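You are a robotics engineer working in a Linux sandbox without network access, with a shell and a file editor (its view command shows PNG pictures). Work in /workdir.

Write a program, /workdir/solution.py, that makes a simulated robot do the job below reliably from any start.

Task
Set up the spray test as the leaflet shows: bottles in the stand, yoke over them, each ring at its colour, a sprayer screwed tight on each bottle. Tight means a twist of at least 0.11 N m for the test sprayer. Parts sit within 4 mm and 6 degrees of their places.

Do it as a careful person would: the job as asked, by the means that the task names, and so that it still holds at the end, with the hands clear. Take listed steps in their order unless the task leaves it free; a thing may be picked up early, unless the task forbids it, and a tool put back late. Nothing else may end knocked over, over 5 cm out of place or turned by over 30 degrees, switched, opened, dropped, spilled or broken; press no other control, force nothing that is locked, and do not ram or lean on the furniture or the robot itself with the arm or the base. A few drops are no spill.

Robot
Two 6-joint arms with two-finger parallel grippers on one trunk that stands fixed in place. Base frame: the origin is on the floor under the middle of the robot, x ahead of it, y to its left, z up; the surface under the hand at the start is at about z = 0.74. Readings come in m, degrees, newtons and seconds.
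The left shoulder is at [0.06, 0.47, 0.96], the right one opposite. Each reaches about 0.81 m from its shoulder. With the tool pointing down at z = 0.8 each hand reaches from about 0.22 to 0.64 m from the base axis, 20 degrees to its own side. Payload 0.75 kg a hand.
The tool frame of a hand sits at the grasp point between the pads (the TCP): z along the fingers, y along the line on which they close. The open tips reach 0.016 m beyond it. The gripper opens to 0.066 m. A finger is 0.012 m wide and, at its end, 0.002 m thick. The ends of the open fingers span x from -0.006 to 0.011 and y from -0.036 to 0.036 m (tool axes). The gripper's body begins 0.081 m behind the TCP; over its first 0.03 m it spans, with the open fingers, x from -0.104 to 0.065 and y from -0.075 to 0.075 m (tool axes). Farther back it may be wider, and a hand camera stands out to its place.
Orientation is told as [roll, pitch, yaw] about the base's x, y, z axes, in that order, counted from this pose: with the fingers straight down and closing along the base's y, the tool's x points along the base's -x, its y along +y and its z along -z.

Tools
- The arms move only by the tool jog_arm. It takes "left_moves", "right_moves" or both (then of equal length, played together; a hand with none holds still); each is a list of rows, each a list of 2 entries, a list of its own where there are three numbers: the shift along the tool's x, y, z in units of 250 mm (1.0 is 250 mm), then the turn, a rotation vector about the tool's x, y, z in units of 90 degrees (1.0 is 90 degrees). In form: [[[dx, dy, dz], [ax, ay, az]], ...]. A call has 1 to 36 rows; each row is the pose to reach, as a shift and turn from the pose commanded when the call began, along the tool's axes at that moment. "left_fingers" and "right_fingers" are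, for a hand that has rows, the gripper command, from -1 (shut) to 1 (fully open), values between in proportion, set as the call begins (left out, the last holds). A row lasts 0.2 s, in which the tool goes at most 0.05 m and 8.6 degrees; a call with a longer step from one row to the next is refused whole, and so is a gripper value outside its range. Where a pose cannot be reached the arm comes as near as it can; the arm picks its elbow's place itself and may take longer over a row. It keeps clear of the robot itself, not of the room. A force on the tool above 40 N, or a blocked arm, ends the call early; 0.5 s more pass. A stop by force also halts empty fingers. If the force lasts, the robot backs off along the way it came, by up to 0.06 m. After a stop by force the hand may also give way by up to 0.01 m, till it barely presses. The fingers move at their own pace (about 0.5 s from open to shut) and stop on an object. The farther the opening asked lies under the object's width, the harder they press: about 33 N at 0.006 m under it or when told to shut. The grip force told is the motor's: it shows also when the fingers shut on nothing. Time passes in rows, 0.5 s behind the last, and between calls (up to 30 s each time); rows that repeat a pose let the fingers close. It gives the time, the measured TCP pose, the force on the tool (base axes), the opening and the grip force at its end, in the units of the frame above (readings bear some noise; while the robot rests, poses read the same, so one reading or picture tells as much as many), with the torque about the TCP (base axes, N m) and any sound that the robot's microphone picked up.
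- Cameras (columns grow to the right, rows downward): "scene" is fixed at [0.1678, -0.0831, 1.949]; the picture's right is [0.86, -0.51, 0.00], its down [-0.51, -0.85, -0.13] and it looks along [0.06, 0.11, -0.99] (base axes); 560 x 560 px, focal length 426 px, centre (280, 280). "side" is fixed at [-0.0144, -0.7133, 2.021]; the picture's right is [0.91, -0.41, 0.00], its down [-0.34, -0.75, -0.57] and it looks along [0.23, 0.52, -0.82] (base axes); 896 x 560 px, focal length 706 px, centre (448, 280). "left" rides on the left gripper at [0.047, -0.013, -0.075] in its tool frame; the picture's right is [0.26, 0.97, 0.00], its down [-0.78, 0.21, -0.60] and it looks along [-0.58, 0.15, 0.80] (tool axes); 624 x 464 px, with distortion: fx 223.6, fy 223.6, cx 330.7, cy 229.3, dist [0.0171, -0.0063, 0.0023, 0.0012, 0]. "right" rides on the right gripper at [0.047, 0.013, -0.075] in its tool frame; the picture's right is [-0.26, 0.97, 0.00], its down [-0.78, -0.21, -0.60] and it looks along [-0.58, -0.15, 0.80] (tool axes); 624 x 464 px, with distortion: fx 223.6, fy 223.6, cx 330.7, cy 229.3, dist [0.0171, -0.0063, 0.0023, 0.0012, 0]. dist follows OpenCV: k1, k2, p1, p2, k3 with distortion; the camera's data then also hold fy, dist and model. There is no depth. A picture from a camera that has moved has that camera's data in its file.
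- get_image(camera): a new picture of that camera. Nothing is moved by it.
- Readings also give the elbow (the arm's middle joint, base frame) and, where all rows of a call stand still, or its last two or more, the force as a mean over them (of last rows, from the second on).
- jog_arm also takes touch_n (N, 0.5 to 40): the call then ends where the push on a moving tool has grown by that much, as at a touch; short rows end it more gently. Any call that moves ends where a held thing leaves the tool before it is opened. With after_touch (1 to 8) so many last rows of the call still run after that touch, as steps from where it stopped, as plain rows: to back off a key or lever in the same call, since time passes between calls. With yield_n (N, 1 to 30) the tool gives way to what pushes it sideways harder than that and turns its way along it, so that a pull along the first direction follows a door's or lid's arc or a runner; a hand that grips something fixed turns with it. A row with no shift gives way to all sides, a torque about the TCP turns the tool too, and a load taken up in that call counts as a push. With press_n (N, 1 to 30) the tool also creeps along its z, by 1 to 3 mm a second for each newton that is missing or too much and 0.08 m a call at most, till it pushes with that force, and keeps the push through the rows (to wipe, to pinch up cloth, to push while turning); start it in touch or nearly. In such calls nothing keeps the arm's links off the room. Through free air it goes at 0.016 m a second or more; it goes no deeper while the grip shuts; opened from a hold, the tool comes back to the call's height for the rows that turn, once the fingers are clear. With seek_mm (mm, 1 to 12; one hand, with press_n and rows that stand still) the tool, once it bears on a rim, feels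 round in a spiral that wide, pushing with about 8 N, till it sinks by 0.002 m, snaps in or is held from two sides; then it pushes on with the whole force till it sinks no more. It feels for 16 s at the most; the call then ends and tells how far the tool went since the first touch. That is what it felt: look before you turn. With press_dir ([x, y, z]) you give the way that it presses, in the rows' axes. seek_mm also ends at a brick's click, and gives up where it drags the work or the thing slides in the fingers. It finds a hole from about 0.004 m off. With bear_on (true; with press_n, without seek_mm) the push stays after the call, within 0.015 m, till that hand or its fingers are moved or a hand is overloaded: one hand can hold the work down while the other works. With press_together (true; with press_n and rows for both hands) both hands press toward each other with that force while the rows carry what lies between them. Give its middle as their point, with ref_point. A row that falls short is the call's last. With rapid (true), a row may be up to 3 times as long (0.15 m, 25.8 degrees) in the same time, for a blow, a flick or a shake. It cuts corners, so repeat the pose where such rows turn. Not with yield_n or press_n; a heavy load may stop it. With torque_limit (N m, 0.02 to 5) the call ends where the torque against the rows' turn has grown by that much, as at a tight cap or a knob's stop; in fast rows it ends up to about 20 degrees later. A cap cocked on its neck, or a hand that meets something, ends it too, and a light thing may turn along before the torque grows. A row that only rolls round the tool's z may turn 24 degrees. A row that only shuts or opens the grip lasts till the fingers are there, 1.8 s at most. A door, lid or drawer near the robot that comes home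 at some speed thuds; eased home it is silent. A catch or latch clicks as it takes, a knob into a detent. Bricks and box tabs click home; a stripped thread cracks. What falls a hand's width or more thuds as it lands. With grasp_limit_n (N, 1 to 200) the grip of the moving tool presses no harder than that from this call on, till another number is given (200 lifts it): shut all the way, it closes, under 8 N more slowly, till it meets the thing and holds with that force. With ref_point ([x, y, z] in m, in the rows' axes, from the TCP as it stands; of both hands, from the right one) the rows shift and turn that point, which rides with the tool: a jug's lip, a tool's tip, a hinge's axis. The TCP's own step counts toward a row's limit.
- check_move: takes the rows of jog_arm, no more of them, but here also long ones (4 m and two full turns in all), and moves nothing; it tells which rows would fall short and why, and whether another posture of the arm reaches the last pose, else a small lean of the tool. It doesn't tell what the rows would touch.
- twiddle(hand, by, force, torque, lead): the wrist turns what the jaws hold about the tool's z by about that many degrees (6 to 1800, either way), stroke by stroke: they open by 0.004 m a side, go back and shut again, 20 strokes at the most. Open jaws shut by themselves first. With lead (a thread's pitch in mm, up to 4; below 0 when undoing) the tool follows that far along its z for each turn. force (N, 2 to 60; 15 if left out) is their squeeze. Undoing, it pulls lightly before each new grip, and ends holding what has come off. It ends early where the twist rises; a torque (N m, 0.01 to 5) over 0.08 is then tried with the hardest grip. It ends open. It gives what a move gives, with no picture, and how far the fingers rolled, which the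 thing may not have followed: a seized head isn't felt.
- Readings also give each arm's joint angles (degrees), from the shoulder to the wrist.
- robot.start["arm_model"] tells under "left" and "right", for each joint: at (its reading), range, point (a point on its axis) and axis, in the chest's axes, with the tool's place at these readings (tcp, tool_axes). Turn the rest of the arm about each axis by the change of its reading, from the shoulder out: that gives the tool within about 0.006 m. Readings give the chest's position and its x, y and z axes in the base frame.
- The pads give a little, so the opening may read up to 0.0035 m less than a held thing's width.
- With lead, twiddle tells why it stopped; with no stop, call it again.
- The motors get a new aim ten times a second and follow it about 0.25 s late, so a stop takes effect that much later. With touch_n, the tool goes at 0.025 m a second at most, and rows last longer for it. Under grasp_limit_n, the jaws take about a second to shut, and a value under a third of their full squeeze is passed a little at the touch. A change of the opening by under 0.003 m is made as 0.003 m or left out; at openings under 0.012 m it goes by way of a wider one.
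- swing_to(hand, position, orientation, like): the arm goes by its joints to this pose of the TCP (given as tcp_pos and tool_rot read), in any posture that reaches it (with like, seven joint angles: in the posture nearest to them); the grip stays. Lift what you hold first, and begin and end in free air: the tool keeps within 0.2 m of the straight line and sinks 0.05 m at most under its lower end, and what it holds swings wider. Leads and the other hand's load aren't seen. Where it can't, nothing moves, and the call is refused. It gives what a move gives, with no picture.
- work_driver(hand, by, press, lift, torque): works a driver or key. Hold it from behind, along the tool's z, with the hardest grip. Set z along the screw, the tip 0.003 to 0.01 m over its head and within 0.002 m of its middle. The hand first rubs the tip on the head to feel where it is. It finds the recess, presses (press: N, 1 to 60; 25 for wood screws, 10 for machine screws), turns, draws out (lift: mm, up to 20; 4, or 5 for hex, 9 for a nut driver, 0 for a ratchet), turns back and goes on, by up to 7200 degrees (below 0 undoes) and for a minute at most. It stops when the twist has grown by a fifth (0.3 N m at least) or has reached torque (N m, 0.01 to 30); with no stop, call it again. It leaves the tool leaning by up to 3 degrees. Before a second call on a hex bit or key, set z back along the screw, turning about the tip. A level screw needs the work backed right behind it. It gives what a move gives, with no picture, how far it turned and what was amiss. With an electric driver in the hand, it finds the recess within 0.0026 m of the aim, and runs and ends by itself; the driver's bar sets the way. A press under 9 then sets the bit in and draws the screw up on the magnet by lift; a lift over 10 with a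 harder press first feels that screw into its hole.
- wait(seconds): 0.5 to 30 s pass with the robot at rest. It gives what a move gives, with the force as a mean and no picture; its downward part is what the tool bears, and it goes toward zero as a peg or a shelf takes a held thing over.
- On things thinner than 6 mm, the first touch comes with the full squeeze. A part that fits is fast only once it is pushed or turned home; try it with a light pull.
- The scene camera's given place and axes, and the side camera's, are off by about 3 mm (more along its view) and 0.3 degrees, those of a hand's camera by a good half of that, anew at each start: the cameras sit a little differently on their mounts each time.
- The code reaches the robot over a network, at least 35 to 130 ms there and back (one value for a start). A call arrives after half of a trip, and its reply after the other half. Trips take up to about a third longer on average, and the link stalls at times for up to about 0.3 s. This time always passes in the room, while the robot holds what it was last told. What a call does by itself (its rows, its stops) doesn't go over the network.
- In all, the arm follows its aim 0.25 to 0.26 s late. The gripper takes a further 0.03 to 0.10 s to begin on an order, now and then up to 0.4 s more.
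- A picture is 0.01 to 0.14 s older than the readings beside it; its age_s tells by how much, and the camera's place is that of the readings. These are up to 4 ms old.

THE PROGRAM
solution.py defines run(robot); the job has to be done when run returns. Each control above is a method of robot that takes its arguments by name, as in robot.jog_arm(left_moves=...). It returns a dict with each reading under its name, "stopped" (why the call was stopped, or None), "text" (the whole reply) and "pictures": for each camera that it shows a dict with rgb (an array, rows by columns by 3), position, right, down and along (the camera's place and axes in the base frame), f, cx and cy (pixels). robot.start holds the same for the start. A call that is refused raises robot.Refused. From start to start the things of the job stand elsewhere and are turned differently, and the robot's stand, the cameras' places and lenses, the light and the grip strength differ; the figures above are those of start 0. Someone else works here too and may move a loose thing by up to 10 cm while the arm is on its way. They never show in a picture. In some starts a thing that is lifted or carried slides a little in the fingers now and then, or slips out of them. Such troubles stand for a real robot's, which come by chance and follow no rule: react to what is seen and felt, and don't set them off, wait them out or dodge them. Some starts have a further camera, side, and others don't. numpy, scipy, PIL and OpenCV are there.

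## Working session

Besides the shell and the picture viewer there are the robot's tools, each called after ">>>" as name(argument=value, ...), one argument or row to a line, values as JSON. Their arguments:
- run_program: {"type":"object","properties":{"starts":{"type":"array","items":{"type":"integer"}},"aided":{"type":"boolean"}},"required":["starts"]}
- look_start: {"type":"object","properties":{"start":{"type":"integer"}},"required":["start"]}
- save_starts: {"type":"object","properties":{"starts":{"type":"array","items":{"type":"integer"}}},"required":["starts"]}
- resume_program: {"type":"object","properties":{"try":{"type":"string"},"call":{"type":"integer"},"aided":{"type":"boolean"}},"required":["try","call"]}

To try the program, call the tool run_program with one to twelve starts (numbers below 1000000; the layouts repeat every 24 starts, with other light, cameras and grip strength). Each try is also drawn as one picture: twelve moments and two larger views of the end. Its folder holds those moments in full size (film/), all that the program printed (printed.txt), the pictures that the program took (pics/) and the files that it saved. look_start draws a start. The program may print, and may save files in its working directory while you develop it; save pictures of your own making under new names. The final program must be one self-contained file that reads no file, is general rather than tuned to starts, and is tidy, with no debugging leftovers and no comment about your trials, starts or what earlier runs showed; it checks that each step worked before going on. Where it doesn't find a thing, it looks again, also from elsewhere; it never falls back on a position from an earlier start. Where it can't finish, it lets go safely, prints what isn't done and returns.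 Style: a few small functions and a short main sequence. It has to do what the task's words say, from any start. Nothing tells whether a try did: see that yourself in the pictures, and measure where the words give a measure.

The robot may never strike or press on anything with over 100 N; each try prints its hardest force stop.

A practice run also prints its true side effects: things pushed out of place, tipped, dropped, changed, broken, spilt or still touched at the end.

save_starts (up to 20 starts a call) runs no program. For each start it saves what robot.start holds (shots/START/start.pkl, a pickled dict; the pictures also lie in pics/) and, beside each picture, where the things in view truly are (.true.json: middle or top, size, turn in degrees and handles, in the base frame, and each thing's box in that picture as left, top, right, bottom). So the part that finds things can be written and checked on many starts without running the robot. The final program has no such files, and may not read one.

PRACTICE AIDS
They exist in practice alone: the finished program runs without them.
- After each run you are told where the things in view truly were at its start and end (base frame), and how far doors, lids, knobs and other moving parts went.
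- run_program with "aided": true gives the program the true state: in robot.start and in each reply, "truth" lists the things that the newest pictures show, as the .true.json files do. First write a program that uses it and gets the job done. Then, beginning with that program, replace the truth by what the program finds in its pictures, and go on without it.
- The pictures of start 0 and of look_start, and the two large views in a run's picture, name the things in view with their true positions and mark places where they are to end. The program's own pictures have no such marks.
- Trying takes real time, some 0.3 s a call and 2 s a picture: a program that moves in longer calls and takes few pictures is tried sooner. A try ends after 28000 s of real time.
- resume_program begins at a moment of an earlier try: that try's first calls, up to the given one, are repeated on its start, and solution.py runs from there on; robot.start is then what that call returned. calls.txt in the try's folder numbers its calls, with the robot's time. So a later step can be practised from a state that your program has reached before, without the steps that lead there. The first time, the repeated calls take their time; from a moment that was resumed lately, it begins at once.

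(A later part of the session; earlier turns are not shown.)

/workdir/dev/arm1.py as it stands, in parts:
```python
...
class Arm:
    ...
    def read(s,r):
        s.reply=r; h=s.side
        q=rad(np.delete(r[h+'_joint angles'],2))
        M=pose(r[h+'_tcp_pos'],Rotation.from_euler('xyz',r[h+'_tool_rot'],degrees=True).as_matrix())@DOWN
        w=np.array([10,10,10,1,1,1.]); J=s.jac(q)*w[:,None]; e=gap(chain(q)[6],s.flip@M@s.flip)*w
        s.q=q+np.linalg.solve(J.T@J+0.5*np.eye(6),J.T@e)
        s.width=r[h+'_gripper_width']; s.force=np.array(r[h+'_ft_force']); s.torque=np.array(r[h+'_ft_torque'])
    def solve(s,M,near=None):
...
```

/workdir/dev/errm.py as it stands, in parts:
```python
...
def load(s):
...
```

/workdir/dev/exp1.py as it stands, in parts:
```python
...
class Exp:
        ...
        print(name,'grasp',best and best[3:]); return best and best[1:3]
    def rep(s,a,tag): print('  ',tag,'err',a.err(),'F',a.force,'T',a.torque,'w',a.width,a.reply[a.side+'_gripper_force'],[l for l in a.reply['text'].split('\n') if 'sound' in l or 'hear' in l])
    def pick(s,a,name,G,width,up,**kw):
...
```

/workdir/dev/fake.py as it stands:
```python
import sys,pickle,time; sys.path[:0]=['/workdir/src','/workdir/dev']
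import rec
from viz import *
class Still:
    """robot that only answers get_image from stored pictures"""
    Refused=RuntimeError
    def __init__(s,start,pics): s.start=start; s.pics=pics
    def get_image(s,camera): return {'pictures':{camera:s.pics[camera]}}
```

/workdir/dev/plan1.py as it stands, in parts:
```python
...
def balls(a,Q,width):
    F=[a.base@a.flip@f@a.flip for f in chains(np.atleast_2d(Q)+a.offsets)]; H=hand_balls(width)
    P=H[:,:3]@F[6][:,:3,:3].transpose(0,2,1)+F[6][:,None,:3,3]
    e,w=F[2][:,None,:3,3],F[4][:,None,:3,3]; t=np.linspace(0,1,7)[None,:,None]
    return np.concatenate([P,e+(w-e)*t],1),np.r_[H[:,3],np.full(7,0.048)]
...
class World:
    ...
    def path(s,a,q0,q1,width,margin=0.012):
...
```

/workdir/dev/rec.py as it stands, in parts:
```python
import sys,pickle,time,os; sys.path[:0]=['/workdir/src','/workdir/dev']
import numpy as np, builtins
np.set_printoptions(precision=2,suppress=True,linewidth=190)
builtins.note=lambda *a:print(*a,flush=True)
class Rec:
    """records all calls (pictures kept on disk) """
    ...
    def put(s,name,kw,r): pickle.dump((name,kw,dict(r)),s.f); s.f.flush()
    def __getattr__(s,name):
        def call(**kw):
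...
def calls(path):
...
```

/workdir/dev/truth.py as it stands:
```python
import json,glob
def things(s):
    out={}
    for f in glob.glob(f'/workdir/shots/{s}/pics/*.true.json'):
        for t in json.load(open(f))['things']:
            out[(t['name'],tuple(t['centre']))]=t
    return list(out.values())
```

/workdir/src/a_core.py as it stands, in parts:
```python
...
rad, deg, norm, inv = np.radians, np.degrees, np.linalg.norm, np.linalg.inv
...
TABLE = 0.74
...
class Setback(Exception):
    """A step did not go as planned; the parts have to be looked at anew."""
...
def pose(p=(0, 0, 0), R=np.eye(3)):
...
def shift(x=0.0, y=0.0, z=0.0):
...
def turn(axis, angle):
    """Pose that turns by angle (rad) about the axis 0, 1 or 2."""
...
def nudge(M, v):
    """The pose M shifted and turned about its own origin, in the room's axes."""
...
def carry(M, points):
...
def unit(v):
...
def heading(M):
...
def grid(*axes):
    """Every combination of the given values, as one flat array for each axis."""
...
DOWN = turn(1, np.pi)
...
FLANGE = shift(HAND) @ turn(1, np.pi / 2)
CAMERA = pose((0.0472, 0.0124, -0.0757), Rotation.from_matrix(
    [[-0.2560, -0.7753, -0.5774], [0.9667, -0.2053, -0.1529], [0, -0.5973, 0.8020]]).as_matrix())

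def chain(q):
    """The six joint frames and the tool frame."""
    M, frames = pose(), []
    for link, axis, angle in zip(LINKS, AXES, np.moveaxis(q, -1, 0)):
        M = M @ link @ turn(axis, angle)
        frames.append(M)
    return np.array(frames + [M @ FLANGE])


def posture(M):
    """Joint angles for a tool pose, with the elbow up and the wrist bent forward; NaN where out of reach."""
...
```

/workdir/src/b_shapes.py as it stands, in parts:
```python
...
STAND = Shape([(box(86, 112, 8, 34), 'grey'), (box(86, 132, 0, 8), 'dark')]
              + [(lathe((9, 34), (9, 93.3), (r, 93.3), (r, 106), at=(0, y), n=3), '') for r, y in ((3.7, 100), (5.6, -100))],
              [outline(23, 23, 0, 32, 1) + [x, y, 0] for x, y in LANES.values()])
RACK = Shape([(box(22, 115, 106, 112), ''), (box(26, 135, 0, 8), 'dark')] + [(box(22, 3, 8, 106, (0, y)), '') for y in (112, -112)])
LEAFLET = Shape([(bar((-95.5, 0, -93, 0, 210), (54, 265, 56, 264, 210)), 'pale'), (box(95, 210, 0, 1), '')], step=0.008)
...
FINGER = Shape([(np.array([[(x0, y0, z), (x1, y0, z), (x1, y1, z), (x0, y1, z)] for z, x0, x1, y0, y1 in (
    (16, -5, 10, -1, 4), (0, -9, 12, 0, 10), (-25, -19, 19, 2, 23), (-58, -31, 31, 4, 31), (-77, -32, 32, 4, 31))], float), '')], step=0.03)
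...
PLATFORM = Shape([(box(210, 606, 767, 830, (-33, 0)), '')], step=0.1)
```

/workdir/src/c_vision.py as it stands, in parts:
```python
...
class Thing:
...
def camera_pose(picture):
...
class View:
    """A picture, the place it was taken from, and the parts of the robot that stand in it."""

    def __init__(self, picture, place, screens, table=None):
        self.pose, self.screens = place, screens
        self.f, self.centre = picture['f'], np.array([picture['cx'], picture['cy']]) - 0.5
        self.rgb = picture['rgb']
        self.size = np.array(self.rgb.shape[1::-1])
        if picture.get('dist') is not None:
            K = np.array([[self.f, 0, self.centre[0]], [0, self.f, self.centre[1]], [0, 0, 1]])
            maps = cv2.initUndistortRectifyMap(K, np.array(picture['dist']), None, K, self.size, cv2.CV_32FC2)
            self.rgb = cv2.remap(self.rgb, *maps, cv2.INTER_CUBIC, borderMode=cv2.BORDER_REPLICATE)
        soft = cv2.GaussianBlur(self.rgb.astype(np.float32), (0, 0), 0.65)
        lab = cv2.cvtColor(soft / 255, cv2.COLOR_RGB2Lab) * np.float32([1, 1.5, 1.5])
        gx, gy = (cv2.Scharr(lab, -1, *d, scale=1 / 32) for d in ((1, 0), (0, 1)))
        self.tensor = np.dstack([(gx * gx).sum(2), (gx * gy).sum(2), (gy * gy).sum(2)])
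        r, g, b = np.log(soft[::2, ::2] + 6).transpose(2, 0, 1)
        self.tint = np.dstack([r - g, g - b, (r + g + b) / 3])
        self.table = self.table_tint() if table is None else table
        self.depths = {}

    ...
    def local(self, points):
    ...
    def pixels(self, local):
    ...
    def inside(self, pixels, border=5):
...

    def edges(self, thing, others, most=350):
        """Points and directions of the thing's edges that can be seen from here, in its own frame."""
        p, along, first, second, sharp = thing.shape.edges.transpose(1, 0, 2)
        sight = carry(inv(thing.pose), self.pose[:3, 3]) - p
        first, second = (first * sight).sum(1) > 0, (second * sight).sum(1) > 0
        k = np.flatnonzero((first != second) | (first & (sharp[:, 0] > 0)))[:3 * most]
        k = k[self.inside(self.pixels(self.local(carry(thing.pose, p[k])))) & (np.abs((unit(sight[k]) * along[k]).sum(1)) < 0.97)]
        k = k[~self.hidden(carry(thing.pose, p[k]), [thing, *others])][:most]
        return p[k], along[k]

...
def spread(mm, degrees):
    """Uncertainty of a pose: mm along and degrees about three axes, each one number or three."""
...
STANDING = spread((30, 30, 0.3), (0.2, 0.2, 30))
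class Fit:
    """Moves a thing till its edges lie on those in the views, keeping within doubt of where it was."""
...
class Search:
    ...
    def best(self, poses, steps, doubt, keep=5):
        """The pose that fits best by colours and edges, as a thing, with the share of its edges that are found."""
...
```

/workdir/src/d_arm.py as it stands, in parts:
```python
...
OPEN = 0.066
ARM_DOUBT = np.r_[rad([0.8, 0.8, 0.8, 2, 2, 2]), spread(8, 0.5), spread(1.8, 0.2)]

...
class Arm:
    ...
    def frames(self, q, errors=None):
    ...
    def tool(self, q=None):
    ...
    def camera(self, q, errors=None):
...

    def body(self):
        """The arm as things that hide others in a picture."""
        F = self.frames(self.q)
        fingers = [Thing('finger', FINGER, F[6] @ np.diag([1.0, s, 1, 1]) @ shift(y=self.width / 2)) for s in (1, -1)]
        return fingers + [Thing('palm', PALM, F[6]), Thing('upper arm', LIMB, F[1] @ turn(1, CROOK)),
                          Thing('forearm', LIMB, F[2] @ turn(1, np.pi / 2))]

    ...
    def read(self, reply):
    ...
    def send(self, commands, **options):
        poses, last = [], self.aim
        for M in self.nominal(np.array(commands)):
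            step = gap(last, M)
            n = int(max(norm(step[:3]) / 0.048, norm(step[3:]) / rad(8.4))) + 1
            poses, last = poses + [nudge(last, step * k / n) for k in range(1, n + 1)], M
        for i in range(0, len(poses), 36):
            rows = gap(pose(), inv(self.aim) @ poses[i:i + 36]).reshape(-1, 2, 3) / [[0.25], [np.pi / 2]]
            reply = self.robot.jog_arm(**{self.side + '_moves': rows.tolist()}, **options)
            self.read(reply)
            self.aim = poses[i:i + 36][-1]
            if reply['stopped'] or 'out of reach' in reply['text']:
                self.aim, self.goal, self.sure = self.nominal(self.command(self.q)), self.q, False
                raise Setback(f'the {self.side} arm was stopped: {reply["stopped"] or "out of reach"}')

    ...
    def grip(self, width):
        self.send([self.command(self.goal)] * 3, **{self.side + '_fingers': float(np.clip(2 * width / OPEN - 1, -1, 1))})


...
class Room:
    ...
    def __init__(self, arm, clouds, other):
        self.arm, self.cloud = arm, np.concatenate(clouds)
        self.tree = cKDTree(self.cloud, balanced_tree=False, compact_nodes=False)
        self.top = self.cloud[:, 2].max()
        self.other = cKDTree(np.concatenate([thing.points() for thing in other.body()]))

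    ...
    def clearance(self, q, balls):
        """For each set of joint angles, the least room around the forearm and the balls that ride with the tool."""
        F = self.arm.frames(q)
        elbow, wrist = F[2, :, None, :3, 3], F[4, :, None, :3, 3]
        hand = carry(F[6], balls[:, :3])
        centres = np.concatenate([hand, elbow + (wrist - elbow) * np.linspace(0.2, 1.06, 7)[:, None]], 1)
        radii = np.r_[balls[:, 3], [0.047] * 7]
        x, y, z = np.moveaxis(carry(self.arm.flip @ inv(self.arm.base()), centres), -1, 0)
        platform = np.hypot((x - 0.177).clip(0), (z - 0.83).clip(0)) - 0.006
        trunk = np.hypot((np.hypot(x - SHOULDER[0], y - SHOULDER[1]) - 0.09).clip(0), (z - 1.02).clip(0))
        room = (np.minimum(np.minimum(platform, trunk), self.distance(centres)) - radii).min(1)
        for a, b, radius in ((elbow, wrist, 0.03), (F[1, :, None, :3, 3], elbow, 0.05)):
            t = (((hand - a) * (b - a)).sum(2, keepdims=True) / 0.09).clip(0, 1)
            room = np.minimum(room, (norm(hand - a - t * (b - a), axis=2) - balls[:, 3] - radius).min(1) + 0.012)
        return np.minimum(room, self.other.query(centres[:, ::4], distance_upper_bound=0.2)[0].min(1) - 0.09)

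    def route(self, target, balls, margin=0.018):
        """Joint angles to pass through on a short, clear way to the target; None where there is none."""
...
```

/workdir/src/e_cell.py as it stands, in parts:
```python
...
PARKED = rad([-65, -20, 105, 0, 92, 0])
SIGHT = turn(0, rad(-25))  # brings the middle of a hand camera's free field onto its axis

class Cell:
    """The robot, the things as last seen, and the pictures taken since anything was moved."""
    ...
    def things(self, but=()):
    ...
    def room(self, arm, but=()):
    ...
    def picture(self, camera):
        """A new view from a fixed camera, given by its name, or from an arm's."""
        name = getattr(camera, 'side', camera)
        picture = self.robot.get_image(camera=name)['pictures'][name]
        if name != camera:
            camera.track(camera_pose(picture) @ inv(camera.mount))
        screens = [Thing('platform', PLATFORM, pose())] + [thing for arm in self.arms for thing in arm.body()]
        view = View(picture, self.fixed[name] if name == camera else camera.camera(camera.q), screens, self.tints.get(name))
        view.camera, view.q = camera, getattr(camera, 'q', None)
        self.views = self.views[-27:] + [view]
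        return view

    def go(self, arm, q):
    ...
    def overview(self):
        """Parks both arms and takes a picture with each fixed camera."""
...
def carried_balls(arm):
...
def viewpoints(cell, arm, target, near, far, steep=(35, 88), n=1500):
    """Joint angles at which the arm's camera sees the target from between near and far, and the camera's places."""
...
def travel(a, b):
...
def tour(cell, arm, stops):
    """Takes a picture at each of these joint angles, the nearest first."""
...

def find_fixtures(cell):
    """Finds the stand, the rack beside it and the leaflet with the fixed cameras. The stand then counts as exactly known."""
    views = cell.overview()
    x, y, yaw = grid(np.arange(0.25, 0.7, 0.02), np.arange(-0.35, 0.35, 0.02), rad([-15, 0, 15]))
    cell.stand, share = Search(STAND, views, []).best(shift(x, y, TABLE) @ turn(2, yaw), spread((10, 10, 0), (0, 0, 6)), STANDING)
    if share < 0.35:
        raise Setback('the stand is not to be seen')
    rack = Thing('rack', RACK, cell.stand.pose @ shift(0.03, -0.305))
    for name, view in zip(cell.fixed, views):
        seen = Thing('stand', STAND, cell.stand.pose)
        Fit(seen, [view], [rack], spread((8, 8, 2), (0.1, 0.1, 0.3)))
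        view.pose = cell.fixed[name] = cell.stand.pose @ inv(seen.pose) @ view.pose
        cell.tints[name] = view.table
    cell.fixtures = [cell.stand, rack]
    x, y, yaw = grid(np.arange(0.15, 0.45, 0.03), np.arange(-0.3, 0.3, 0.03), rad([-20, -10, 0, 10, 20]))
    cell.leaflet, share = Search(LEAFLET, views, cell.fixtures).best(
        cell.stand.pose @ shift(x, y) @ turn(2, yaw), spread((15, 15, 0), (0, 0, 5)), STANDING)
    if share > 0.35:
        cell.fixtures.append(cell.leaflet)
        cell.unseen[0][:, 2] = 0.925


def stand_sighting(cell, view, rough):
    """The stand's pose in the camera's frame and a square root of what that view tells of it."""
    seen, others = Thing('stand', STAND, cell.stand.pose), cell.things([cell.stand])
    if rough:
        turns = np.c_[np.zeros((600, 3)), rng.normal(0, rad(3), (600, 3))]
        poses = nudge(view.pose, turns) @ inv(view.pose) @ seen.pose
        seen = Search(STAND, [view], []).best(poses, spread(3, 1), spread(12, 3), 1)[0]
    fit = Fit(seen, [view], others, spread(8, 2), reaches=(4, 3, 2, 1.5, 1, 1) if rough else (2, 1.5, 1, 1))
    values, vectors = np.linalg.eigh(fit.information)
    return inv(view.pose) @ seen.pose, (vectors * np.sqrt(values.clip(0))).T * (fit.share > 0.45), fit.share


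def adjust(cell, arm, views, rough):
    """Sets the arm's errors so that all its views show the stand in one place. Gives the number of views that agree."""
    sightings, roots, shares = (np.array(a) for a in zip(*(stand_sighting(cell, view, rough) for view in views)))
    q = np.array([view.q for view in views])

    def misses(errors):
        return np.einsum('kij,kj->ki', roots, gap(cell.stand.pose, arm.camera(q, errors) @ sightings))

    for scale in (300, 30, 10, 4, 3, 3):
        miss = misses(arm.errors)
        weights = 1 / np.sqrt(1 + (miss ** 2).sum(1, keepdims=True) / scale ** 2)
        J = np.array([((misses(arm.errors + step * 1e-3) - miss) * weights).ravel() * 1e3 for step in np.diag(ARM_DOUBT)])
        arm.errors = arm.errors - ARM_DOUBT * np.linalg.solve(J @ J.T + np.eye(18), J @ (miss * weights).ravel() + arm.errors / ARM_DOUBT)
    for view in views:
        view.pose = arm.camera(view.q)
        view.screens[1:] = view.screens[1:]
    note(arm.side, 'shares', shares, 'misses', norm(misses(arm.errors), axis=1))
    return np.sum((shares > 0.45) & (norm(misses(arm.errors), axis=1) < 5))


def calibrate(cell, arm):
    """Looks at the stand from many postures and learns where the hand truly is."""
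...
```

View /workdir/tmp/a.png

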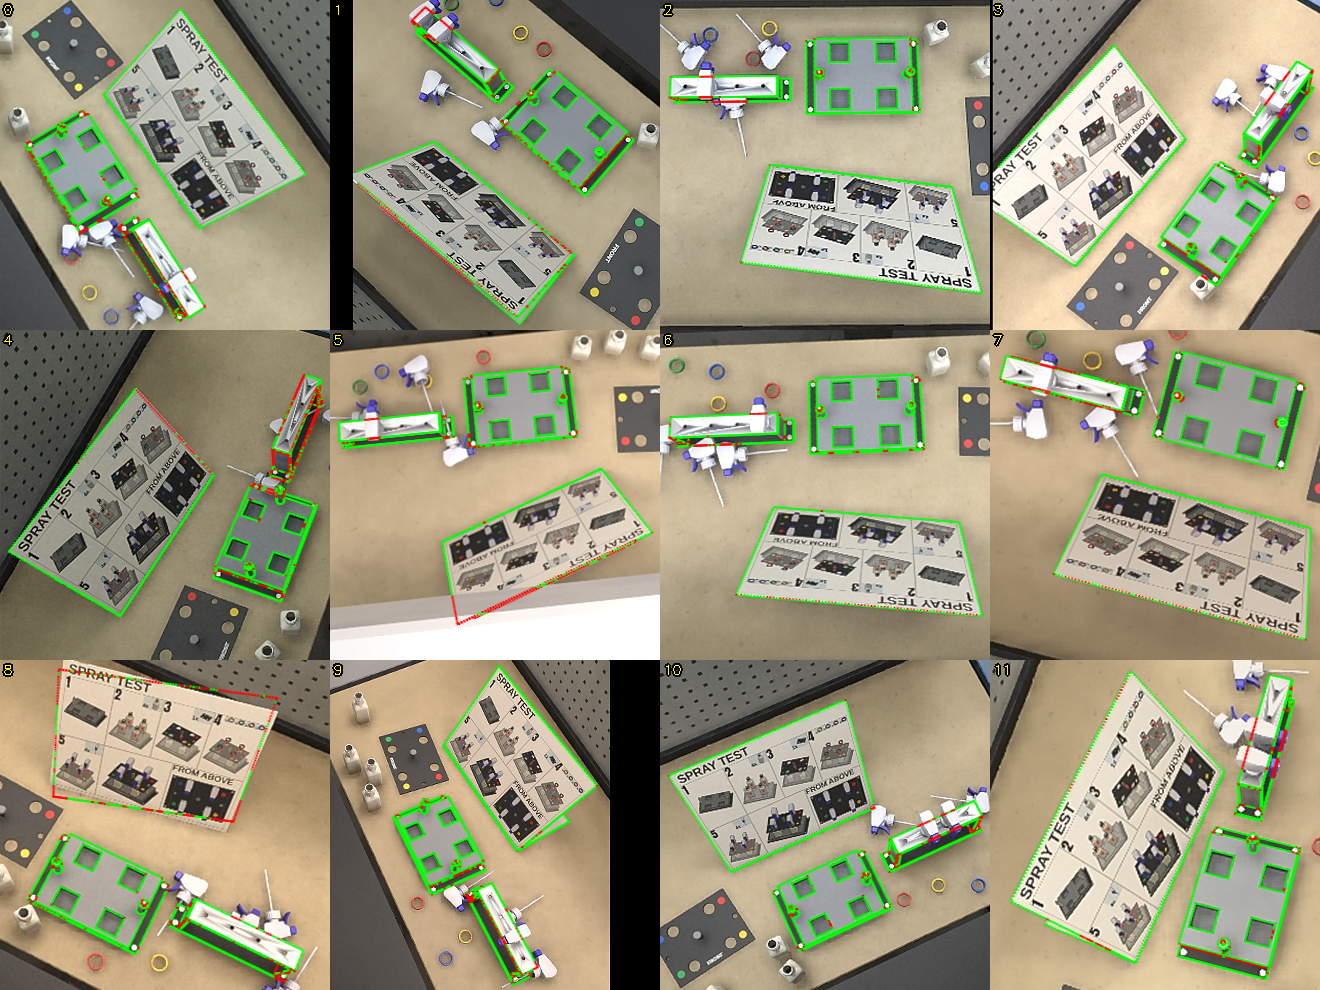

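```bash
cd /workdir; python3 - <<'EOF'
s=open('src/c_vision.py').read()
s+='''

class OutlineSearch(Search):
    """Finds a large shape by its edges, too; from the typical pose it shows about the same ones."""

    def __init__(self, shape, views, known, typical):
        super().__init__(shape, views, known)
        self.fields = []
        for view in views:
            xx, xy, yy = view.tensor.transpose(2, 0, 1)
            field = cv2.GaussianBlur(np.dstack([xx - yy, 2 * xy]) / (xx + yy + 9)[..., None], (0, 0), 1.8)
            self.fields.append((field.view(np.complex64)[..., 0], *view.edges(Thing('', shape, typical), [], 110, False)))

    def score(self, poses):
        total = 0.15 * super().score(poses)
        for view, (field, points, along) in zip(self.views, self.fields):
            for batch in np.array_split(np.arange(len(poses)), len(poses) // 2000 + 1):
                a, b = (view.pixels(view.local(carry(poses[batch], p))) for p in (points, points + 0.001 * along))
                u, v = np.moveaxis(np.clip(a + 0.5, 0, view.size - 1).astype(int), 2, 0)
                total[batch] -= ((field[v, u] * (unit(b - a) @ [1, -1j]) ** 2).real * view.inside(a)).mean(1)
        return total
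'''
s=s.replace('''    def edges(self, thing, others, most=350):
        """Points and directions of the thing's edges that can be seen from here, in its own frame."""''','''    def edges(self, thing, others, most=350, framed=True):
        """Points and directions of the thing's edges that can be seen from here, in its own frame."""''')
s=s.replace('''        k = k[self.inside(self.pixels(self.local(carry(thing.pose, p[k])))) & (np.abs((unit(sight[k]) * along[k]).sum(1)) < 0.97)]
''','''        k = k[np.abs((unit(sight[k]) * along[k]).sum(1)) < 0.97]
        k = k[self.inside(self.pixels(self.local(carry(thing.pose, p[k]))))] if framed else k
''')
open('src/c_vision.py','w').write(s)
s=open('src/e_cell.py').read()
a=s.index('def find_fixtures'); b=s.index('def stand_sighting')
s=s[:a]+'''def find_upright(shape, views, known, middle, x, y, yaw):
    """Finds a large thing that stands on the table within x, y (m) and yaw (degrees) of the middle pose."""
    x, y, yaw = grid(np.arange(-x, x, 0.01), np.arange(-y, y, 0.01), rad(np.arange(-yaw, yaw + 1, 4)))
    search = OutlineSearch(shape, views, known, middle)
    return search.best(middle @ shift(x, y) @ turn(2, yaw), spread((5, 5, 0), (0, 0, 2)), STANDING)


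def find_fixtures(cell):
    """Finds the stand, the rack beside it and the leaflet with the fixed cameras. The stand then counts as exactly known."""
    views = cell.overview()
    cell.stand, share = find_upright(STAND, views, [], shift(0.43, 0, TABLE), 0.2, 0.3, 12)
    note('stand', share)
    if share < 0.35:
        raise Setback('the stand is not to be seen')
    rack = Thing('rack', RACK, cell.stand.pose @ shift(0.03, -0.305))
    for name, view in zip(cell.fixed, views):
        seen = Thing('stand', STAND, cell.stand.pose)
        Fit(seen, [view], [rack], spread((8, 8, 2), (0.1, 0.1, 0.3)))
        view.pose = cell.fixed[name] = cell.stand.pose @ inv(seen.pose) @ view.pose
        cell.tints[name] = view.table
    cell.fixtures = [cell.stand, rack]
    cell.leaflet, share = find_upright(LEAFLET, views, cell.fixtures, cell.stand.pose @ shift(0.29), 0.12, 0.25, 28)
    note('leaflet', share)
    if share > 0.35:
        cell.fixtures.append(cell.leaflet)
        cell.unseen[0][:, 2] = 0.925


'''+s[b:]
open('src/e_cell.py','w').write(s)
EOF
sed -i 's/^ims=\[\]/import builtins; builtins.note=lambda *a:print("%s %.2f"%a,end=" ")\nims=[]/' tmp/t1.py; python3 tmp/t1.py
cat > tmp/t2.py <<'EOF'
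import sys; sys.path[:0]=['/workdir/src','/workdir/dev']
from fake import *
from e_cell import *
from truth import things
import builtins; builtins.note=lambda *a:print("%s %.2f"%a,end=" ")
for s in range(12,32):
    st=pickle.load(open(f'/workdir/shots/{s}/start.pkl','rb'))
    c=Cell(Still(st,st['pictures']))
    if s%2: c.fixed.pop('side',None)
    for a in c.arms: a.goal=PARKED
    t=time.time()
    try:
        find_fixtures(c)
        print(s,len(c.fixed),'%.1fs'%(time.time()-t),c.stand.pose[:2,3]*1000,'%.1f'%deg(heading(c.stand.pose)),c.leaflet.pose[:2,3]*1000,'%.1f'%deg(heading(c.leaflet.pose)),[ (t['centre'][:2],t['yaw']+90) for t in things(s) if t['name']=='leaflet'])
    except Setback as e: print(s,e)
EOF
python3 tmp/t2.py
```

```text
stand 0.81 leaflet 1.00 0 0 0.8s [393.41  77.87 739.99] 0.5 [656.34  15.58 740.14] 3.2 3 []
stand 0.75 leaflet 0.97 0 1 1.3s [390.31  78.9  740.06] 0.1 [654.04  16.6  740.15] 2.9 3 []
stand 0.83 leaflet 0.77 1 0 0.7s [388.17 -11.32 739.99] -0.3 [695.84 -18.87 739.93] 2.4 3 []
stand 0.56 leaflet 0.77 1 1 1.2s [388.65 -11.29 740.07] -0.3 [698.3  -18.86 740.18] 2.6 3 []
stand 0.95 leaflet 0.99 2 0 0.7s [343.34  32.44 739.98] 0.0 [666.74  11.28 739.9 ] -7.5 3 []
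stand 0.68 leaflet 0.99 2 1 1.3s [341.84  31.51 740.03] -0.1 [665.42   9.73 740.32] -7.5 3 []
stand 0.84 leaflet 1.00 3 0 0.7s [393.38 -24.99 740.  ] -0.1 [700.93  43.99 739.95] -3.6 3 []
stand 0.47 leaflet 0.84 3 1 1.3s [390.89 -23.49 740.25] 0.3 [698.31  47.53 740.44] -3.5 3 []
stand 0.87 leaflet 0.90 4 0 0.7s [442.2  80.7 740. ] 0.3 [762.06 153.59 740.24] -8.1 3 []
stand 0.72 leaflet 0.77 4 1 1.4s [440.74  80.11 740.11] 0.4 [759.54 150.03 740.21] -8.0 3 []
stand 0.91 leaflet 0.68 5 0 0.7s [ 494.31 -116.64  739.99] 0.1 [ 820.83 -104.02  739.89] 18.5 3 []
stand 0.91 leaflet 0.67 5 1 1.1s [ 494.31 -116.63  739.99] 0.2 [ 817.43 -105.59  739.71] 18.5 3 []
stand 0.88 leaflet 0.88 6 0 0.7s [390.92 -22.19 740.  ] 0.2 [713.15 -40.74 740.07] -6.7 3 []
stand 0.77 leaflet 0.92 6 1 1.1s [390.86 -22.07 740.03] 0.2 [713.52 -39.67 740.4 ] -6.7 3 []
stand 0.95 leaflet 0.89 7 0 0.7s [438.7   33.22 740.  ] -0.2 [716.34  32.49 740.04] -0.1 3 []
stand 0.91 leaflet 0.94 7 1 1.1s [438.69  33.2  739.99] -0.2 [716.3   32.73 740.14] -0.1 3 []
stand 0.83 leaflet 0.96 8 0 0.7s [388.51 -29.43 740.01] 0.1 [702.95  -0.5  740.07] 10.7 3 []
stand 0.65 leaflet 0.62 8 1 1.4s [389.38 -20.92 739.86] 0.1 [702.61   8.37 740.34] 11.4 3 []
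stand 0.93 leaflet 0.98 9 0 0.7s [390.65  26.84 740.  ] -0.0 [670.05 124.74 739.93] 4.8 3 []
stand 0.84 leaflet 0.77 9 1 1.4s [391.76  27.83 739.59] -0.1 [671.89 125.67 739.44] 5.0 3 []
stand 0.91 leaflet 0.97 10 0 0.7s [393.46  82.75 740.01] -0.3 [674.08  80.97 740.01] -0.3 3 []
stand 0.63 leaflet 0.82 10 1 1.3s [392.83  81.   739.99] -0.3 [673.29  79.98 740.08] -0.3 3 []
stand 0.89 leaflet 0.92 11 0 0.7s [386.08 129.4  740.  ] -0.1 [610.97  72.15 740.09] -8.0 3 []
stand 0.76 leaflet 0.82 11 1 1.3s [386.07 129.39 739.99] -0.1 [610.94  71.8  740.19] -8.1 3 []
stand 0.71 leaflet 0.92 12 2 1.5s [391.07 -15.68] 0.0 [669.97 -15.02] 0.1 [([0.669, -0.02], 0.0)]
stand 0.77 leaflet 0.87 13 1 0.6s [391.71  25.39] 1.0 [718.16  29.46] -9.3 [([0.716, 0.032], -10.0)]
stand 0.81 leaflet 0.90 14 2 1.2s [343.15  30.89] 0.1 [659.26  61.51] 2.5 [([0.654, 0.061], 2.0)]
stand 0.77 leaflet 1.00 15 1 0.7s [391.22  82.3 ] -0.4 [671.6   81.58] -0.1 [([0.669, 0.08], 0.0)]
stand 0.67 leaflet 0.74 16 2 1.3s [439.57 -68.66] 0.3 [720.65 -68.81] 0.2 [([0.719, -0.07], 0.0)]
stand 0.89 leaflet 0.84 17 1 0.7s [444.8  124.23] 0.1 [710.05 183.26] 6.0 []
stand 0.59 leaflet 0.84 18 2 1.2s [486.8  83.7] -0.6 [781.63 -34.1 ] -9.0 []
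stand 0.90 leaflet 0.87 19 1 0.7s [396.09  34.99] 0.1 [674.65  34.76] 0.0 [([0.669, 0.03], 0.0)]
stand 0.88 leaflet 0.64 20 2 1.1s [494.46 -21.95] 0.1 [801.18  67.17] -2.7 []
stand 0.93 leaflet 0.90 21 1 0.7s [342.7 132.6] -0.2 [622.09 131.43] -0.2 [([0.619, 0.13], 0.0)]
stand 0.72 leaflet 0.84 22 2 1.2s [488.28  83.23] -0.1 [795.21  71.57] -5.2 []
stand 0.94 leaflet 0.92 23 1 0.6s [439.8  -55.92] 0.2 [827.45  19.4 ] -7.8 []
stand 0.76 leaflet 0.82 24 2 1.2s [388.05  80.4 ] -0.1 [652.43  17.12] 2.9 [([0.653, 0.016], 3.0)]
stand 0.82 leaflet 0.65 25 1 0.7s [386.17 -22.41] -0.2 [694.86 -27.41] 2.7 []
stand 0.92 leaflet 0.86 26 2 1.3s [340.    32.86] -0.2 [664.17  11.45] -7.3 [([0.664, 0.01], -7.0)]
stand 0.85 leaflet 0.86 27 1 0.7s [394.89 -25.78] 0.2 [698.96  46.39] -3.2 [([0.696, 0.05], -3.0)]
stand 0.56 leaflet 0.62 28 2 1.3s [441.61  77.91] 2.3 [760.59 148.96] -7.0 []
stand 0.89 leaflet 0.86 29 1 0.7s [ 488.06 -133.74] -0.2 [ 815.54 -122.27] 18.7 []
stand 0.70 leaflet 0.96 30 2 1.2s [393.31 -25.26] -0.5 [718.77 -46.48] -7.0 []
stand 0.96 leaflet 0.65 31 1 0.7s [439.58  32.9 ] -0.2 [717.63  31.97] -0.3 []/workdir/src/c_vision.py:272: RuntimeWarning: Mean of empty slice.
  total[batch] -= ((field[v, u] * (unit(b - a) @ [1, -1j]) ** 2).real * view.inside(a)).mean(1)
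numpy/_core/_methods.py:136: RuntimeWarning: invalid value encountered in divide
  ret = um.true_divide(
```

```bash
cd /workdir; python3 - <<'EOF'
s=open('src/c_vision.py').read()
s=s.replace("* view.inside(a)).mean(1)","* view.inside(a)).sum(1) / 110")
s=s.replace('''    def __init__(self, picture, place, screens, table=None):
        self.pose, self.screens = place, screens
''','''    def __init__(self, picture, place, table=None):
        self.pose, self.screens = place, []
''')
open('src/c_vision.py','w').write(s)
s=open('src/a_core.py').read()
a=s.index('CAMERA = pose'); b=s.index('\n\ndef chain')
s=s[:a]+s[b:]
open('src/a_core.py','w').write(s)
s=open('src/d_arm.py').read()
s=s.replace("ARM_DOUBT = np.r_[rad([0.8, 0.8, 0.8, 2, 2, 2]), spread(8, 0.5), spread(1.8, 0.2)]","ARM_DOUBT = np.r_[rad([0.8, 0.8, 0.8, 2, 2, 2]), spread(10, (0.5, 0.5, 1)), spread(1.8, 0.2)]")
s=s.replace('''    def body(self):
        """The arm as things that hide others in a picture."""
        F = self.frames(self.q)
        fingers = [Thing('finger', FINGER, F[6] @ np.diag([1.0, s, 1, 1]) @ shift(y=self.width / 2)) for s in (1, -1)]''','''    def body(self, q, width):
        """The arm as things that hide others in a picture."""
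        F = self.frames(q)
        fingers = [Thing('finger', FINGER, F[6] @ np.diag([1.0, s, 1, 1]) @ shift(y=width / 2)) for s in (1, -1)]''')
s=s.replace("for thing in other.body()]))","for thing in other.body(other.q, other.width)]))")
open('src/d_arm.py','w').write(s)
s=open('src/e_cell.py').read()
s=s.replace('''        screens = [Thing('platform', PLATFORM, pose())] + [thing for arm in self.arms for thing in arm.body()]
        view = View(picture, self.fixed[name] if name == camera else camera.camera(camera.q), screens, self.tints.get(name))
        view.camera, view.q = camera, getattr(camera, 'q', None)
        self.views = self.views[-27:] + [view]
        return view
''','''        view = View(picture, self.fixed[name] if name == camera else camera.camera(camera.q), self.tints.get(name))
        view.camera, view.q, view.postures = camera, getattr(camera, 'q', None), [(arm.q, arm.width) for arm in self.arms]
        self.views = self.views[-35:] + [self.screen(view)]
        return view

    def screen(self, view):
        """Tells a view where the robot stood in it."""
        bodies = [arm.body(*state) for arm, state in zip(self.arms, view.postures)]
        view.screens, view.depths = [Thing('platform', PLATFORM, pose()), *bodies[0], *bodies[1]], {}
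        return view
''')
s=s.replace('''        view.pose = arm.camera(view.q)
        view.screens[1:] = view.screens[1:]
''','''        cell.screen(view).pose = arm.camera(view.q)
''')
s=s.replace("Fit(seen, [view], [rack], spread((8, 8, 2), (0.1, 0.1, 0.3)))","Fit(seen, [view], [rack], spread((10, 10, 2), (0.1, 0.1, 0.5)), reaches=(6, 5, 4, 3, 2, 1.5, 1, 1))")
s+='''

def sweep(cell, arm, targets, near=0.22, far=0.32):
    """Takes a picture of each of these points, each from as far as may be from where the pictures so far were taken."""
    stops, places = [], [view.pose[:3, 3] for view in cell.views] + [np.zeros(3)]
    for target in targets:
        q, cameras = viewpoints(cell, arm, target, near, far)
        if len(q):
            k = norm(cameras[:, None] - places, axis=2).min(1).argmax()
            stops, places = stops + [q[k]], places + [cameras[k]]
    return tour(cell, arm, stops)


def table_spots(cell, arm):
    """Points that cover the part of the table on an arm's side."""
    x, y = grid([0.28, 0.42, 0.56], np.array([0.22, 0.48]) * -arm.flip[1, 1])
    return np.c_[x, y + cell.stand.pose[1, 3] / 2, np.full(6, TABLE + 0.03)]
'''
open('src/e_cell.py','w').write(s)
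EOF
cat > solution.py <<'EOF'
import sys; sys.path[:0]=['/workdir/src','/workdir/dev']
from rec import *
from e_cell import *
def run(robot):
    robot=Rec(robot); t=time.process_time()
    cell=Cell(robot)
    find_fixtures(cell)
    note('stand',cell.stand.pose[:3,3]*1000,deg(heading(cell.stand.pose)))
    for arm in cell.arms:
        calibrate(cell,arm)
        note(arm.side,'errors',deg(arm.errors[:6]),arm.errors[6:9]*1000,deg(arm.errors[9:12]),arm.errors[12:15]*1000,deg(arm.errors[15:]))
        sweep(cell,arm,table_spots(cell,arm))
    cell.overview()
    note('cpu',time.process_time()-t,'calls',robot.n)
    pickle.dump(dict(errors=[a.errors for a in cell.arms],fixed=cell.fixed,tints=cell.tints,fixtures=[f.pose for f in cell.fixtures]),open('cal.pkl','wb'))
EOF
```

```text
(no output)
```

>>> run_program(
  starts=[9,33],
  aided=true,
)

```text
start 9: the program crashed; ended at 1 s after 1 calls; force stops 0; side effects: none; picture: runs/021_start9/film.png
truly, at the start (base frame, m): neck yoke middle [0.445, 0.327, 0.76], turned -96.0 degrees; square test bottle middle [0.355, 0.538, 0.797], turned -4.0 degrees; blue lane ring middle [0.262, -0.277, 0.745], turned -71.0 degrees; square test bottle middle [0.257, 0.374, 0.797], turned 176.0 degrees; red lane ring middle [0.256, -0.108, 0.745], turned -117.0 degrees; square test bottle middle [0.298, 0.303, 0.797], turned -94.0 degrees; green lane ring middle [0.313, -0.422, 0.745], turned -84.0 degrees; square test bottle middle [0.261, 0.228, 0.797], turned 180.0 degrees; yellow lane ring middle [0.335, -0.247, 0.745], turned -62.0 degrees; test sprayer middle [0.413, -0.138, 0.765], turned -161.0 degrees; test sprayer middle [0.512, -0.255, 0.754], turned 0.0 degrees; test sprayer middle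 [0.413, -0.303, 0.837], turned -90.0 degrees; test sprayer middle [0.43, -0.395, 0.771], turned 11.0 degrees
truly, at the end (base frame, m): neck yoke middle [0.445, 0.327, 0.76], turned -96.0 degrees; square test bottle middle [0.355, 0.538, 0.797], turned -4.0 degrees; blue lane ring middle [0.262, -0.277, 0.745], turned -71.0 degrees; square test bottle middle [0.257, 0.374, 0.797], turned 176.0 degrees; red lane ring middle [0.256, -0.108, 0.745], turned -117.0 degrees; square test bottle middle [0.298, 0.303, 0.797], turned -94.0 degrees; green lane ring middle [0.313, -0.422, 0.745], turned -84.0 degrees; square test bottle middle [0.261, 0.228, 0.797], turned 180.0 degrees; yellow lane ring middle [0.335, -0.247, 0.745], turned -62.0 degrees; test sprayer middle [0.413, -0.138, 0.765], turned -161.0 degrees; test sprayer middle [0.512, -0.255, 0.754], turned 0.0 degrees; test sprayer middle [0.413, -0.303, 0.837], turned -90.0 degrees; test sprayer middle [0.43, -0.395, 0.771], turned 11.0 degrees
Traceback (most recent call last):
  File "solution.py", line 7, in run
    find_fixtures(cell)
    ~~~~~~~~~~~~~^^^^^^
  File "/workdir/src/e_cell.py", line 111, in find_fixtures
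    views = cell.overview()
  File "/workdir/src/e_cell.py", line 62, in overview
    self.go(arm, PARKED)
    ~~~~~~~^^^^^^^^^^^^^
  File "/workdir/src/e_cell.py", line 55, in go
    raise Setback(f'no clear way for the {arm.side} arm')
a_core.Setback: no clear way for the left arm

start 33: the program crashed; ended at 1 s after 1 calls; force stops 0; side effects: none; picture: runs/021_start33/film.png
truly, at the start (base frame, m): neck yoke middle [0.445, 0.327, 0.76], turned -96.0 degrees; square test bottle middle [0.355, 0.538, 0.797], turned -4.0 degrees; blue lane ring middle [0.262, -0.277, 0.745], turned -71.0 degrees; square test bottle middle [0.257, 0.374, 0.797], turned 176.0 degrees; red lane ring middle [0.256, -0.108, 0.745], turned -117.0 degrees; square test bottle middle [0.298, 0.303, 0.797], turned -94.0 degrees; green lane ring middle [0.313, -0.422, 0.745], turned -84.0 degrees; square test bottle middle [0.261, 0.228, 0.797], turned 180.0 degrees; yellow lane ring middle [0.335, -0.247, 0.745], turned -62.0 degrees; test sprayer middle [0.413, -0.138, 0.765], turned -161.0 degrees; test sprayer middle [0.512, -0.255, 0.754], turned 0.0 degrees; test sprayer middle [0.413, -0.303, 0.837], turned -90.0 degrees; test sprayer middle [0.43, -0.395, 0.771], turned 11.0 degrees
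truly, at the end (base frame, m): neck yoke middle [0.445, 0.327, 0.76], turned -96.0 degrees; square test bottle middle [0.355, 0.538, 0.797], turned -4.0 degrees; blue lane ring middle [0.262, -0.277, 0.745], turned -71.0 degrees; square test bottle middle [0.257, 0.374, 0.797], turned 176.0 degrees; red lane ring middle [0.256, -0.108, 0.745], turned -117.0 degrees; square test bottle middle [0.298, 0.303, 0.797], turned -94.0 degrees; green lane ring middle [0.313, -0.422, 0.745], turned -84.0 degrees; square test bottle middle [0.261, 0.228, 0.797], turned 180.0 degrees; yellow lane ring middle [0.335, -0.247, 0.745], turned -62.0 degrees; test sprayer middle [0.413, -0.138, 0.765], turned -161.0 degrees; test sprayer middle [0.512, -0.255, 0.754], turned 0.0 degrees; test sprayer middle [0.413, -0.303, 0.837], turned -90.0 degrees; test sprayer middle [0.43, -0.395, 0.771], turned 11.0 degrees
Traceback (most recent call last):
  File "solution.py", line 7, in run
    find_fixtures(cell)
    ~~~~~~~~~~~~~^^^^^^
  File "/workdir/src/e_cell.py", line 111, in find_fixtures
    views = cell.overview()
  File "/workdir/src/e_cell.py", line 62, in overview
    self.go(arm, PARKED)
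    ~~~~~~~^^^^^^^^^^^^^
  File "/workdir/src/e_cell.py", line 55, in go
    raise Setback(f'no clear way for the {arm.side} arm')
a_core.Setback: no clear way for the left arm
```

```bash
cd /workdir; cat > tmp/t3.py <<'EOF'
import sys; sys.path[:0]=['/workdir/src','/workdir/dev']
from fake import *
from e_cell import *
st=pickle.load(open(f'/workdir/shots/9/start.pkl','rb'))
c=Cell(Still(st,st['pictures']))
for arm in c.arms:
    r=c.room(arm); b=carried_balls(arm)
    q=np.linspace(arm.goal,PARKED,12)
    print(deg(arm.goal),arm.tool(PARKED)[:3,3], r.clearance(q,b)*1000)
    t=time.time(); print(r.route(PARKED,b),time.time()-t)
EOF
python3 tmp/t3.py
```

```text
[60.82 20.06 61.6   0.08 99.06 60.82] [0.17 0.71 1.09] [8.02 8.11 8.2  8.28 8.35 8.41 8.47 8.53 8.57 8.61 8.64 8.67]
None 0.010779380798339844
[41.63 11.49 80.77  0.03 88.41 41.52] [ 0.17 -0.71  1.09] [8.7  8.7  8.7  8.7  8.7  8.7  8.7  8.7  8.69 8.68 8.68 8.67]
None 0.010850667953491211
```

```bash
cd /workdir; python3 - <<'EOF'
s=open('src/d_arm.py').read()
s=s.replace("room = np.minimum(room, (norm(hand - a - t * (b - a), axis=2) - balls[:, 3] - radius).min(1) + 0.012)","room = np.minimum(room, 10 * (norm(hand - a - t * (b - a), axis=2) - balls[:, 3] - radius).min(1))")
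s=s.replace("((elbow, wrist, 0.03), (F[1, :, None, :3, 3], elbow, 0.05))","((elbow, wrist, 0.018), (F[1, :, None, :3, 3], elbow, 0.04))")
open('src/d_arm.py','w').write(s)
EOF
python3 tmp/t3.py
cat >> dev/fake.py <<'EOF'
from a_core import *
class Kin(Still):
    """ideal kinematic robot"""
    def __init__(s,start,pics=None):
        s.start=start; s.pics=pics or start['pictures']; s.rows=0; s.calls=0
        s.q={h:rad(np.delete(start[h+'_joint angles'],2)) for h in('left','right')}; s.w={'left':.066,'right':.066}; s.F={'left':np.diag([1,-1,1,1.]),'right':np.eye(4)}
    def M(s,h): return s.F[h]@chain(s.q[h])[6]@s.F[h]
    def set(s,h,M):
        q=posture(s.F[h]@M@s.F[h])
        if np.isnan(q).any(): return False
        s.q[h]=q; return True
    def reply(s,text=''):
        r={'stopped':None,'text':text}; s.calls+=1
        for h in s.q:
            M=s.M(h); r.update({h+'_joint angles':np.insert(deg(s.q[h]),2,0),h+'_gripper_width':s.w[h],h+'_gripper_force':0,h+'_ft_force':[0,0,0],h+'_tcp_pos':M[:3,3],h+'_tool_rot':Rotation.from_matrix((M@DOWN)[:3,:3]).as_euler('xyz',degrees=True)})
        return r
    def swing_to(s,hand,position,orientation,like=None):
        s.set(hand,pose(position,Rotation.from_euler('xyz',orientation,degrees=True).as_matrix())@DOWN); return s.reply()
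    def wait(s,seconds): return s.reply()
    def fingers(s,h,w): s.w[h]=w
    def moved(s,h): pass
    def jog_arm(s,**k):
        for h in s.q:
            if h+'_moves' in k:
                if h+'_fingers' in k: s.fingers(h,(k[h+'_fingers']+1)/2*.066)
                M0=s.M(h); assert 1<=len(k[h+'_moves'])<=36
                for d,a in k[h+'_moves']:
                    s.rows+=1
                    if not s.set(h,M0@nudge(pose(),np.r_[np.array(d)*.25,np.array(a)*np.pi/2])): return s.reply('out of reach')
                    s.moved(h)
        return s.reply()
    def get_image(s,camera):
        p=dict(s.pics[camera])
        if camera in s.q:
            from c_vision import camera_pose
            q=rad(np.delete(s.start[camera+'_joint angles'],2)); M=s.M(camera)@inv(s.F[camera]@chain(q)[6]@s.F[camera])@camera_pose(p)
            p.update(position=M[:3,3],right=M[:3,0],down=M[:3,1],along=M[:3,2])
        return {'pictures':{camera:p}}
EOF
cat > tmp/t3.py <<'EOF'
import sys; sys.path[:0]=['/workdir/src','/workdir/dev']
from fake import *
from e_cell import *
st=pickle.load(open(f'/workdir/shots/9/start.pkl','rb'))
r=Kin(st); cell=Cell(r); t=time.time()
find_fixtures(cell); print(time.time()-t,r.rows)
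for arm in cell.arms:
    sweep(cell,arm,table_spots(cell,arm)); print(time.time()-t,r.rows,len(cell.views))
    for v,p in zip(cell.views[-6:],table_spots(cell,arm)): print(v.pose[:3,3],deg(v.q),v.pixels(v.local(table_spots(cell,arm)))[:,1])
calibrate(cell,arm)
EOF
python3 tmp/t3.py
```

```text
[60.82 20.06 61.6   0.08 99.06 60.82] [0.17 0.71 1.09] [33. 33. 33. 33. 33. 33. 33. 33. 33. 33. 33. 33.]
[array([-1.13, -0.35,  1.83,  0.  ,  1.61,  0.  ])] 0.005100727081298828
[41.63 11.49 80.77  0.03 88.41 41.52] [ 0.17 -0.71  1.09] [33. 33. 33. 33. 33. 33. 33. 33. 33. 33. 33. 33.]
[array([-1.13, -0.35,  1.83,  0.  ,  1.61,  0.  ])] 0.0041103363037109375
stand 0.7928571428571428
leaflet 0.7385714285714285
1.3134722709655762 50
1.6761226654052734 183 8
[0.42 0.54 1.04] [-14.36   2.02 104.9    4.68  90.04 152.36] [ 123.33  126.09  -28.36  -54.6  -535.63 -903.78]
[0.63 0.52 1.09] [ -6.16  37.45  42.1    4.15 100.88 161.63] [266.66 270.39 212.5  214.23 130.16 126.93]
[0.52 0.16 1.05] [ 33.44  37.94  48.6   -0.24 105.5  162.88] [195.96 251.43 124.72 213.28 -11.23 153.47]
[0.45 0.39 1.07] [ 10.19  21.89  74.27 -10.32 100.37  33.12] [-478.27    9.69 -130.43  121.74   75.24  208.12]
[0.62 0.32 1.05] [  15.28   39.96   44.97   12.61   92.32 -152.  ] [265.63 238.46 210.15 147.14 123.71 -31.83]
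[0.06 0.17 0.99] [ 113.67    2.23  133.09  -46.78   78.44 -115.27] [126.2  252.11  77.82 201.62  43.9  162.42]
2.081697940826416 361 14
[ 0.24 -0.62  1.04] [ -38.13  -18.01  125.51   17.07   83.31 -114.35] [218.28 122.78 242.79 175.41 263.14 214.61]
[ 0.28 -0.34  1.05] [ 21.45  -7.36 116.62  23.76  74.15 -29.96] [121.5  -78.14 214.05 145.74 280.92 269.19]
[ 0.5  -0.49  1.07] [-11.22  16.51  82.09  11.79  91.89 102.62] [  20.3   184.39 -109.    126.13 -359.52   30.73]
[ 0.49 -0.15  1.06] [ 31.57  33.54  55.65   6.28  99.03 119.03] [143.42 271.79 125.53 271.47 102.04 271.07]
[ 0.55 -0.32  1.06] [ 16.32  44.84  34.58  14.81 100.57 -46.98] [ -111.3  -3702.65    25.82  -878.6    119.57  -286.83]
[ 0.59 -0.62  1.04] [ -16.69   38.32   49.71   19.35   97.69 -146.71] [264.62 208.91 245.61 171.23 223.61 123.38]
right shares [0.15 0.09 0.13 0.09 0.16 0.07 0.09 0.1  0.07] misses [0. 0. 0. 0. 0. 0. 0. 0. 0.]
right shares [0.08 0.08 0.09 0.07 0.06 0.07 0.09 0.06 0.09] misses [0. 0. 0. 0. 0. 0. 0. 0. 0.]
right shares [0.17 0.12 0.13 0.08 0.25 0.08 0.11 0.12 0.06 0.16 0.18 0.08 0.16 0.17] misses [0. 0. 0. 0. 0. 0. 0. 0. 0. 0. 0. 0. 0. 0.]
right shares [0.08 0.08 0.09 0.07 0.06 0.07 0.09 0.06 0.09 0.14 0.09 0.04 0.16 0.06] misses [0. 0. 0. 0. 0. 0. 0. 0. 0. 0. 0. 0. 0. 0.]
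right shares [0.14 0.09 0.12 0.06 0.13 0.07 0.1  0.11 0.09 0.15 0.1  0.1  0.11 0.16 0.12 0.19 0.25 0.1  0.08] misses [0. 0. 0. 0. 0. 0. 0. 0. 0. 0. 0. 0. 0. 0. 0. 0. 0. 0. 0.]
right shares [0.08 0.08 0.09 0.07 0.06 0.07 0.09 0.06 0.09 0.14 0.09 0.04 0.16 0.06 0.11 0.15 0.24 0.05 0.14] misses [0. 0. 0. 0. 0. 0. 0. 0. 0. 0. 0. 0. 0. 0. 0. 0. 0. 0. 0.]Traceback (most recent call last):
  File "/workdir/tmp/t3.py", line 10, in <module>
    calibrate(cell,arm)
    ~~~~~~~~~^^^^^^^^^^
  File "/workdir/src/e_cell.py", line 176, in calibrate
    raise Setback(f'the {arm.side} camera does not find the stand')
a_core.Setback: the right camera does not find the stand
```

```bash
cd /workdir; python3 - <<'EOF'
s=open('src/e_cell.py').read()
s=s.replace("k = norm(cameras[:, None] - places, axis=2).min(1).argmax()","k = (norm(cameras[:, None] - places, axis=2).min(1).clip(0, 0.2) - 0.06 * travel(q, EASY)).argmax()")
s=s.replace("SIGHT = turn","EASY = rad([20, 15, 85, 0, 85, 0])\nSIGHT = turn")
open('src/e_cell.py','w').write(s)
EOF
```

```text
(no output)
```

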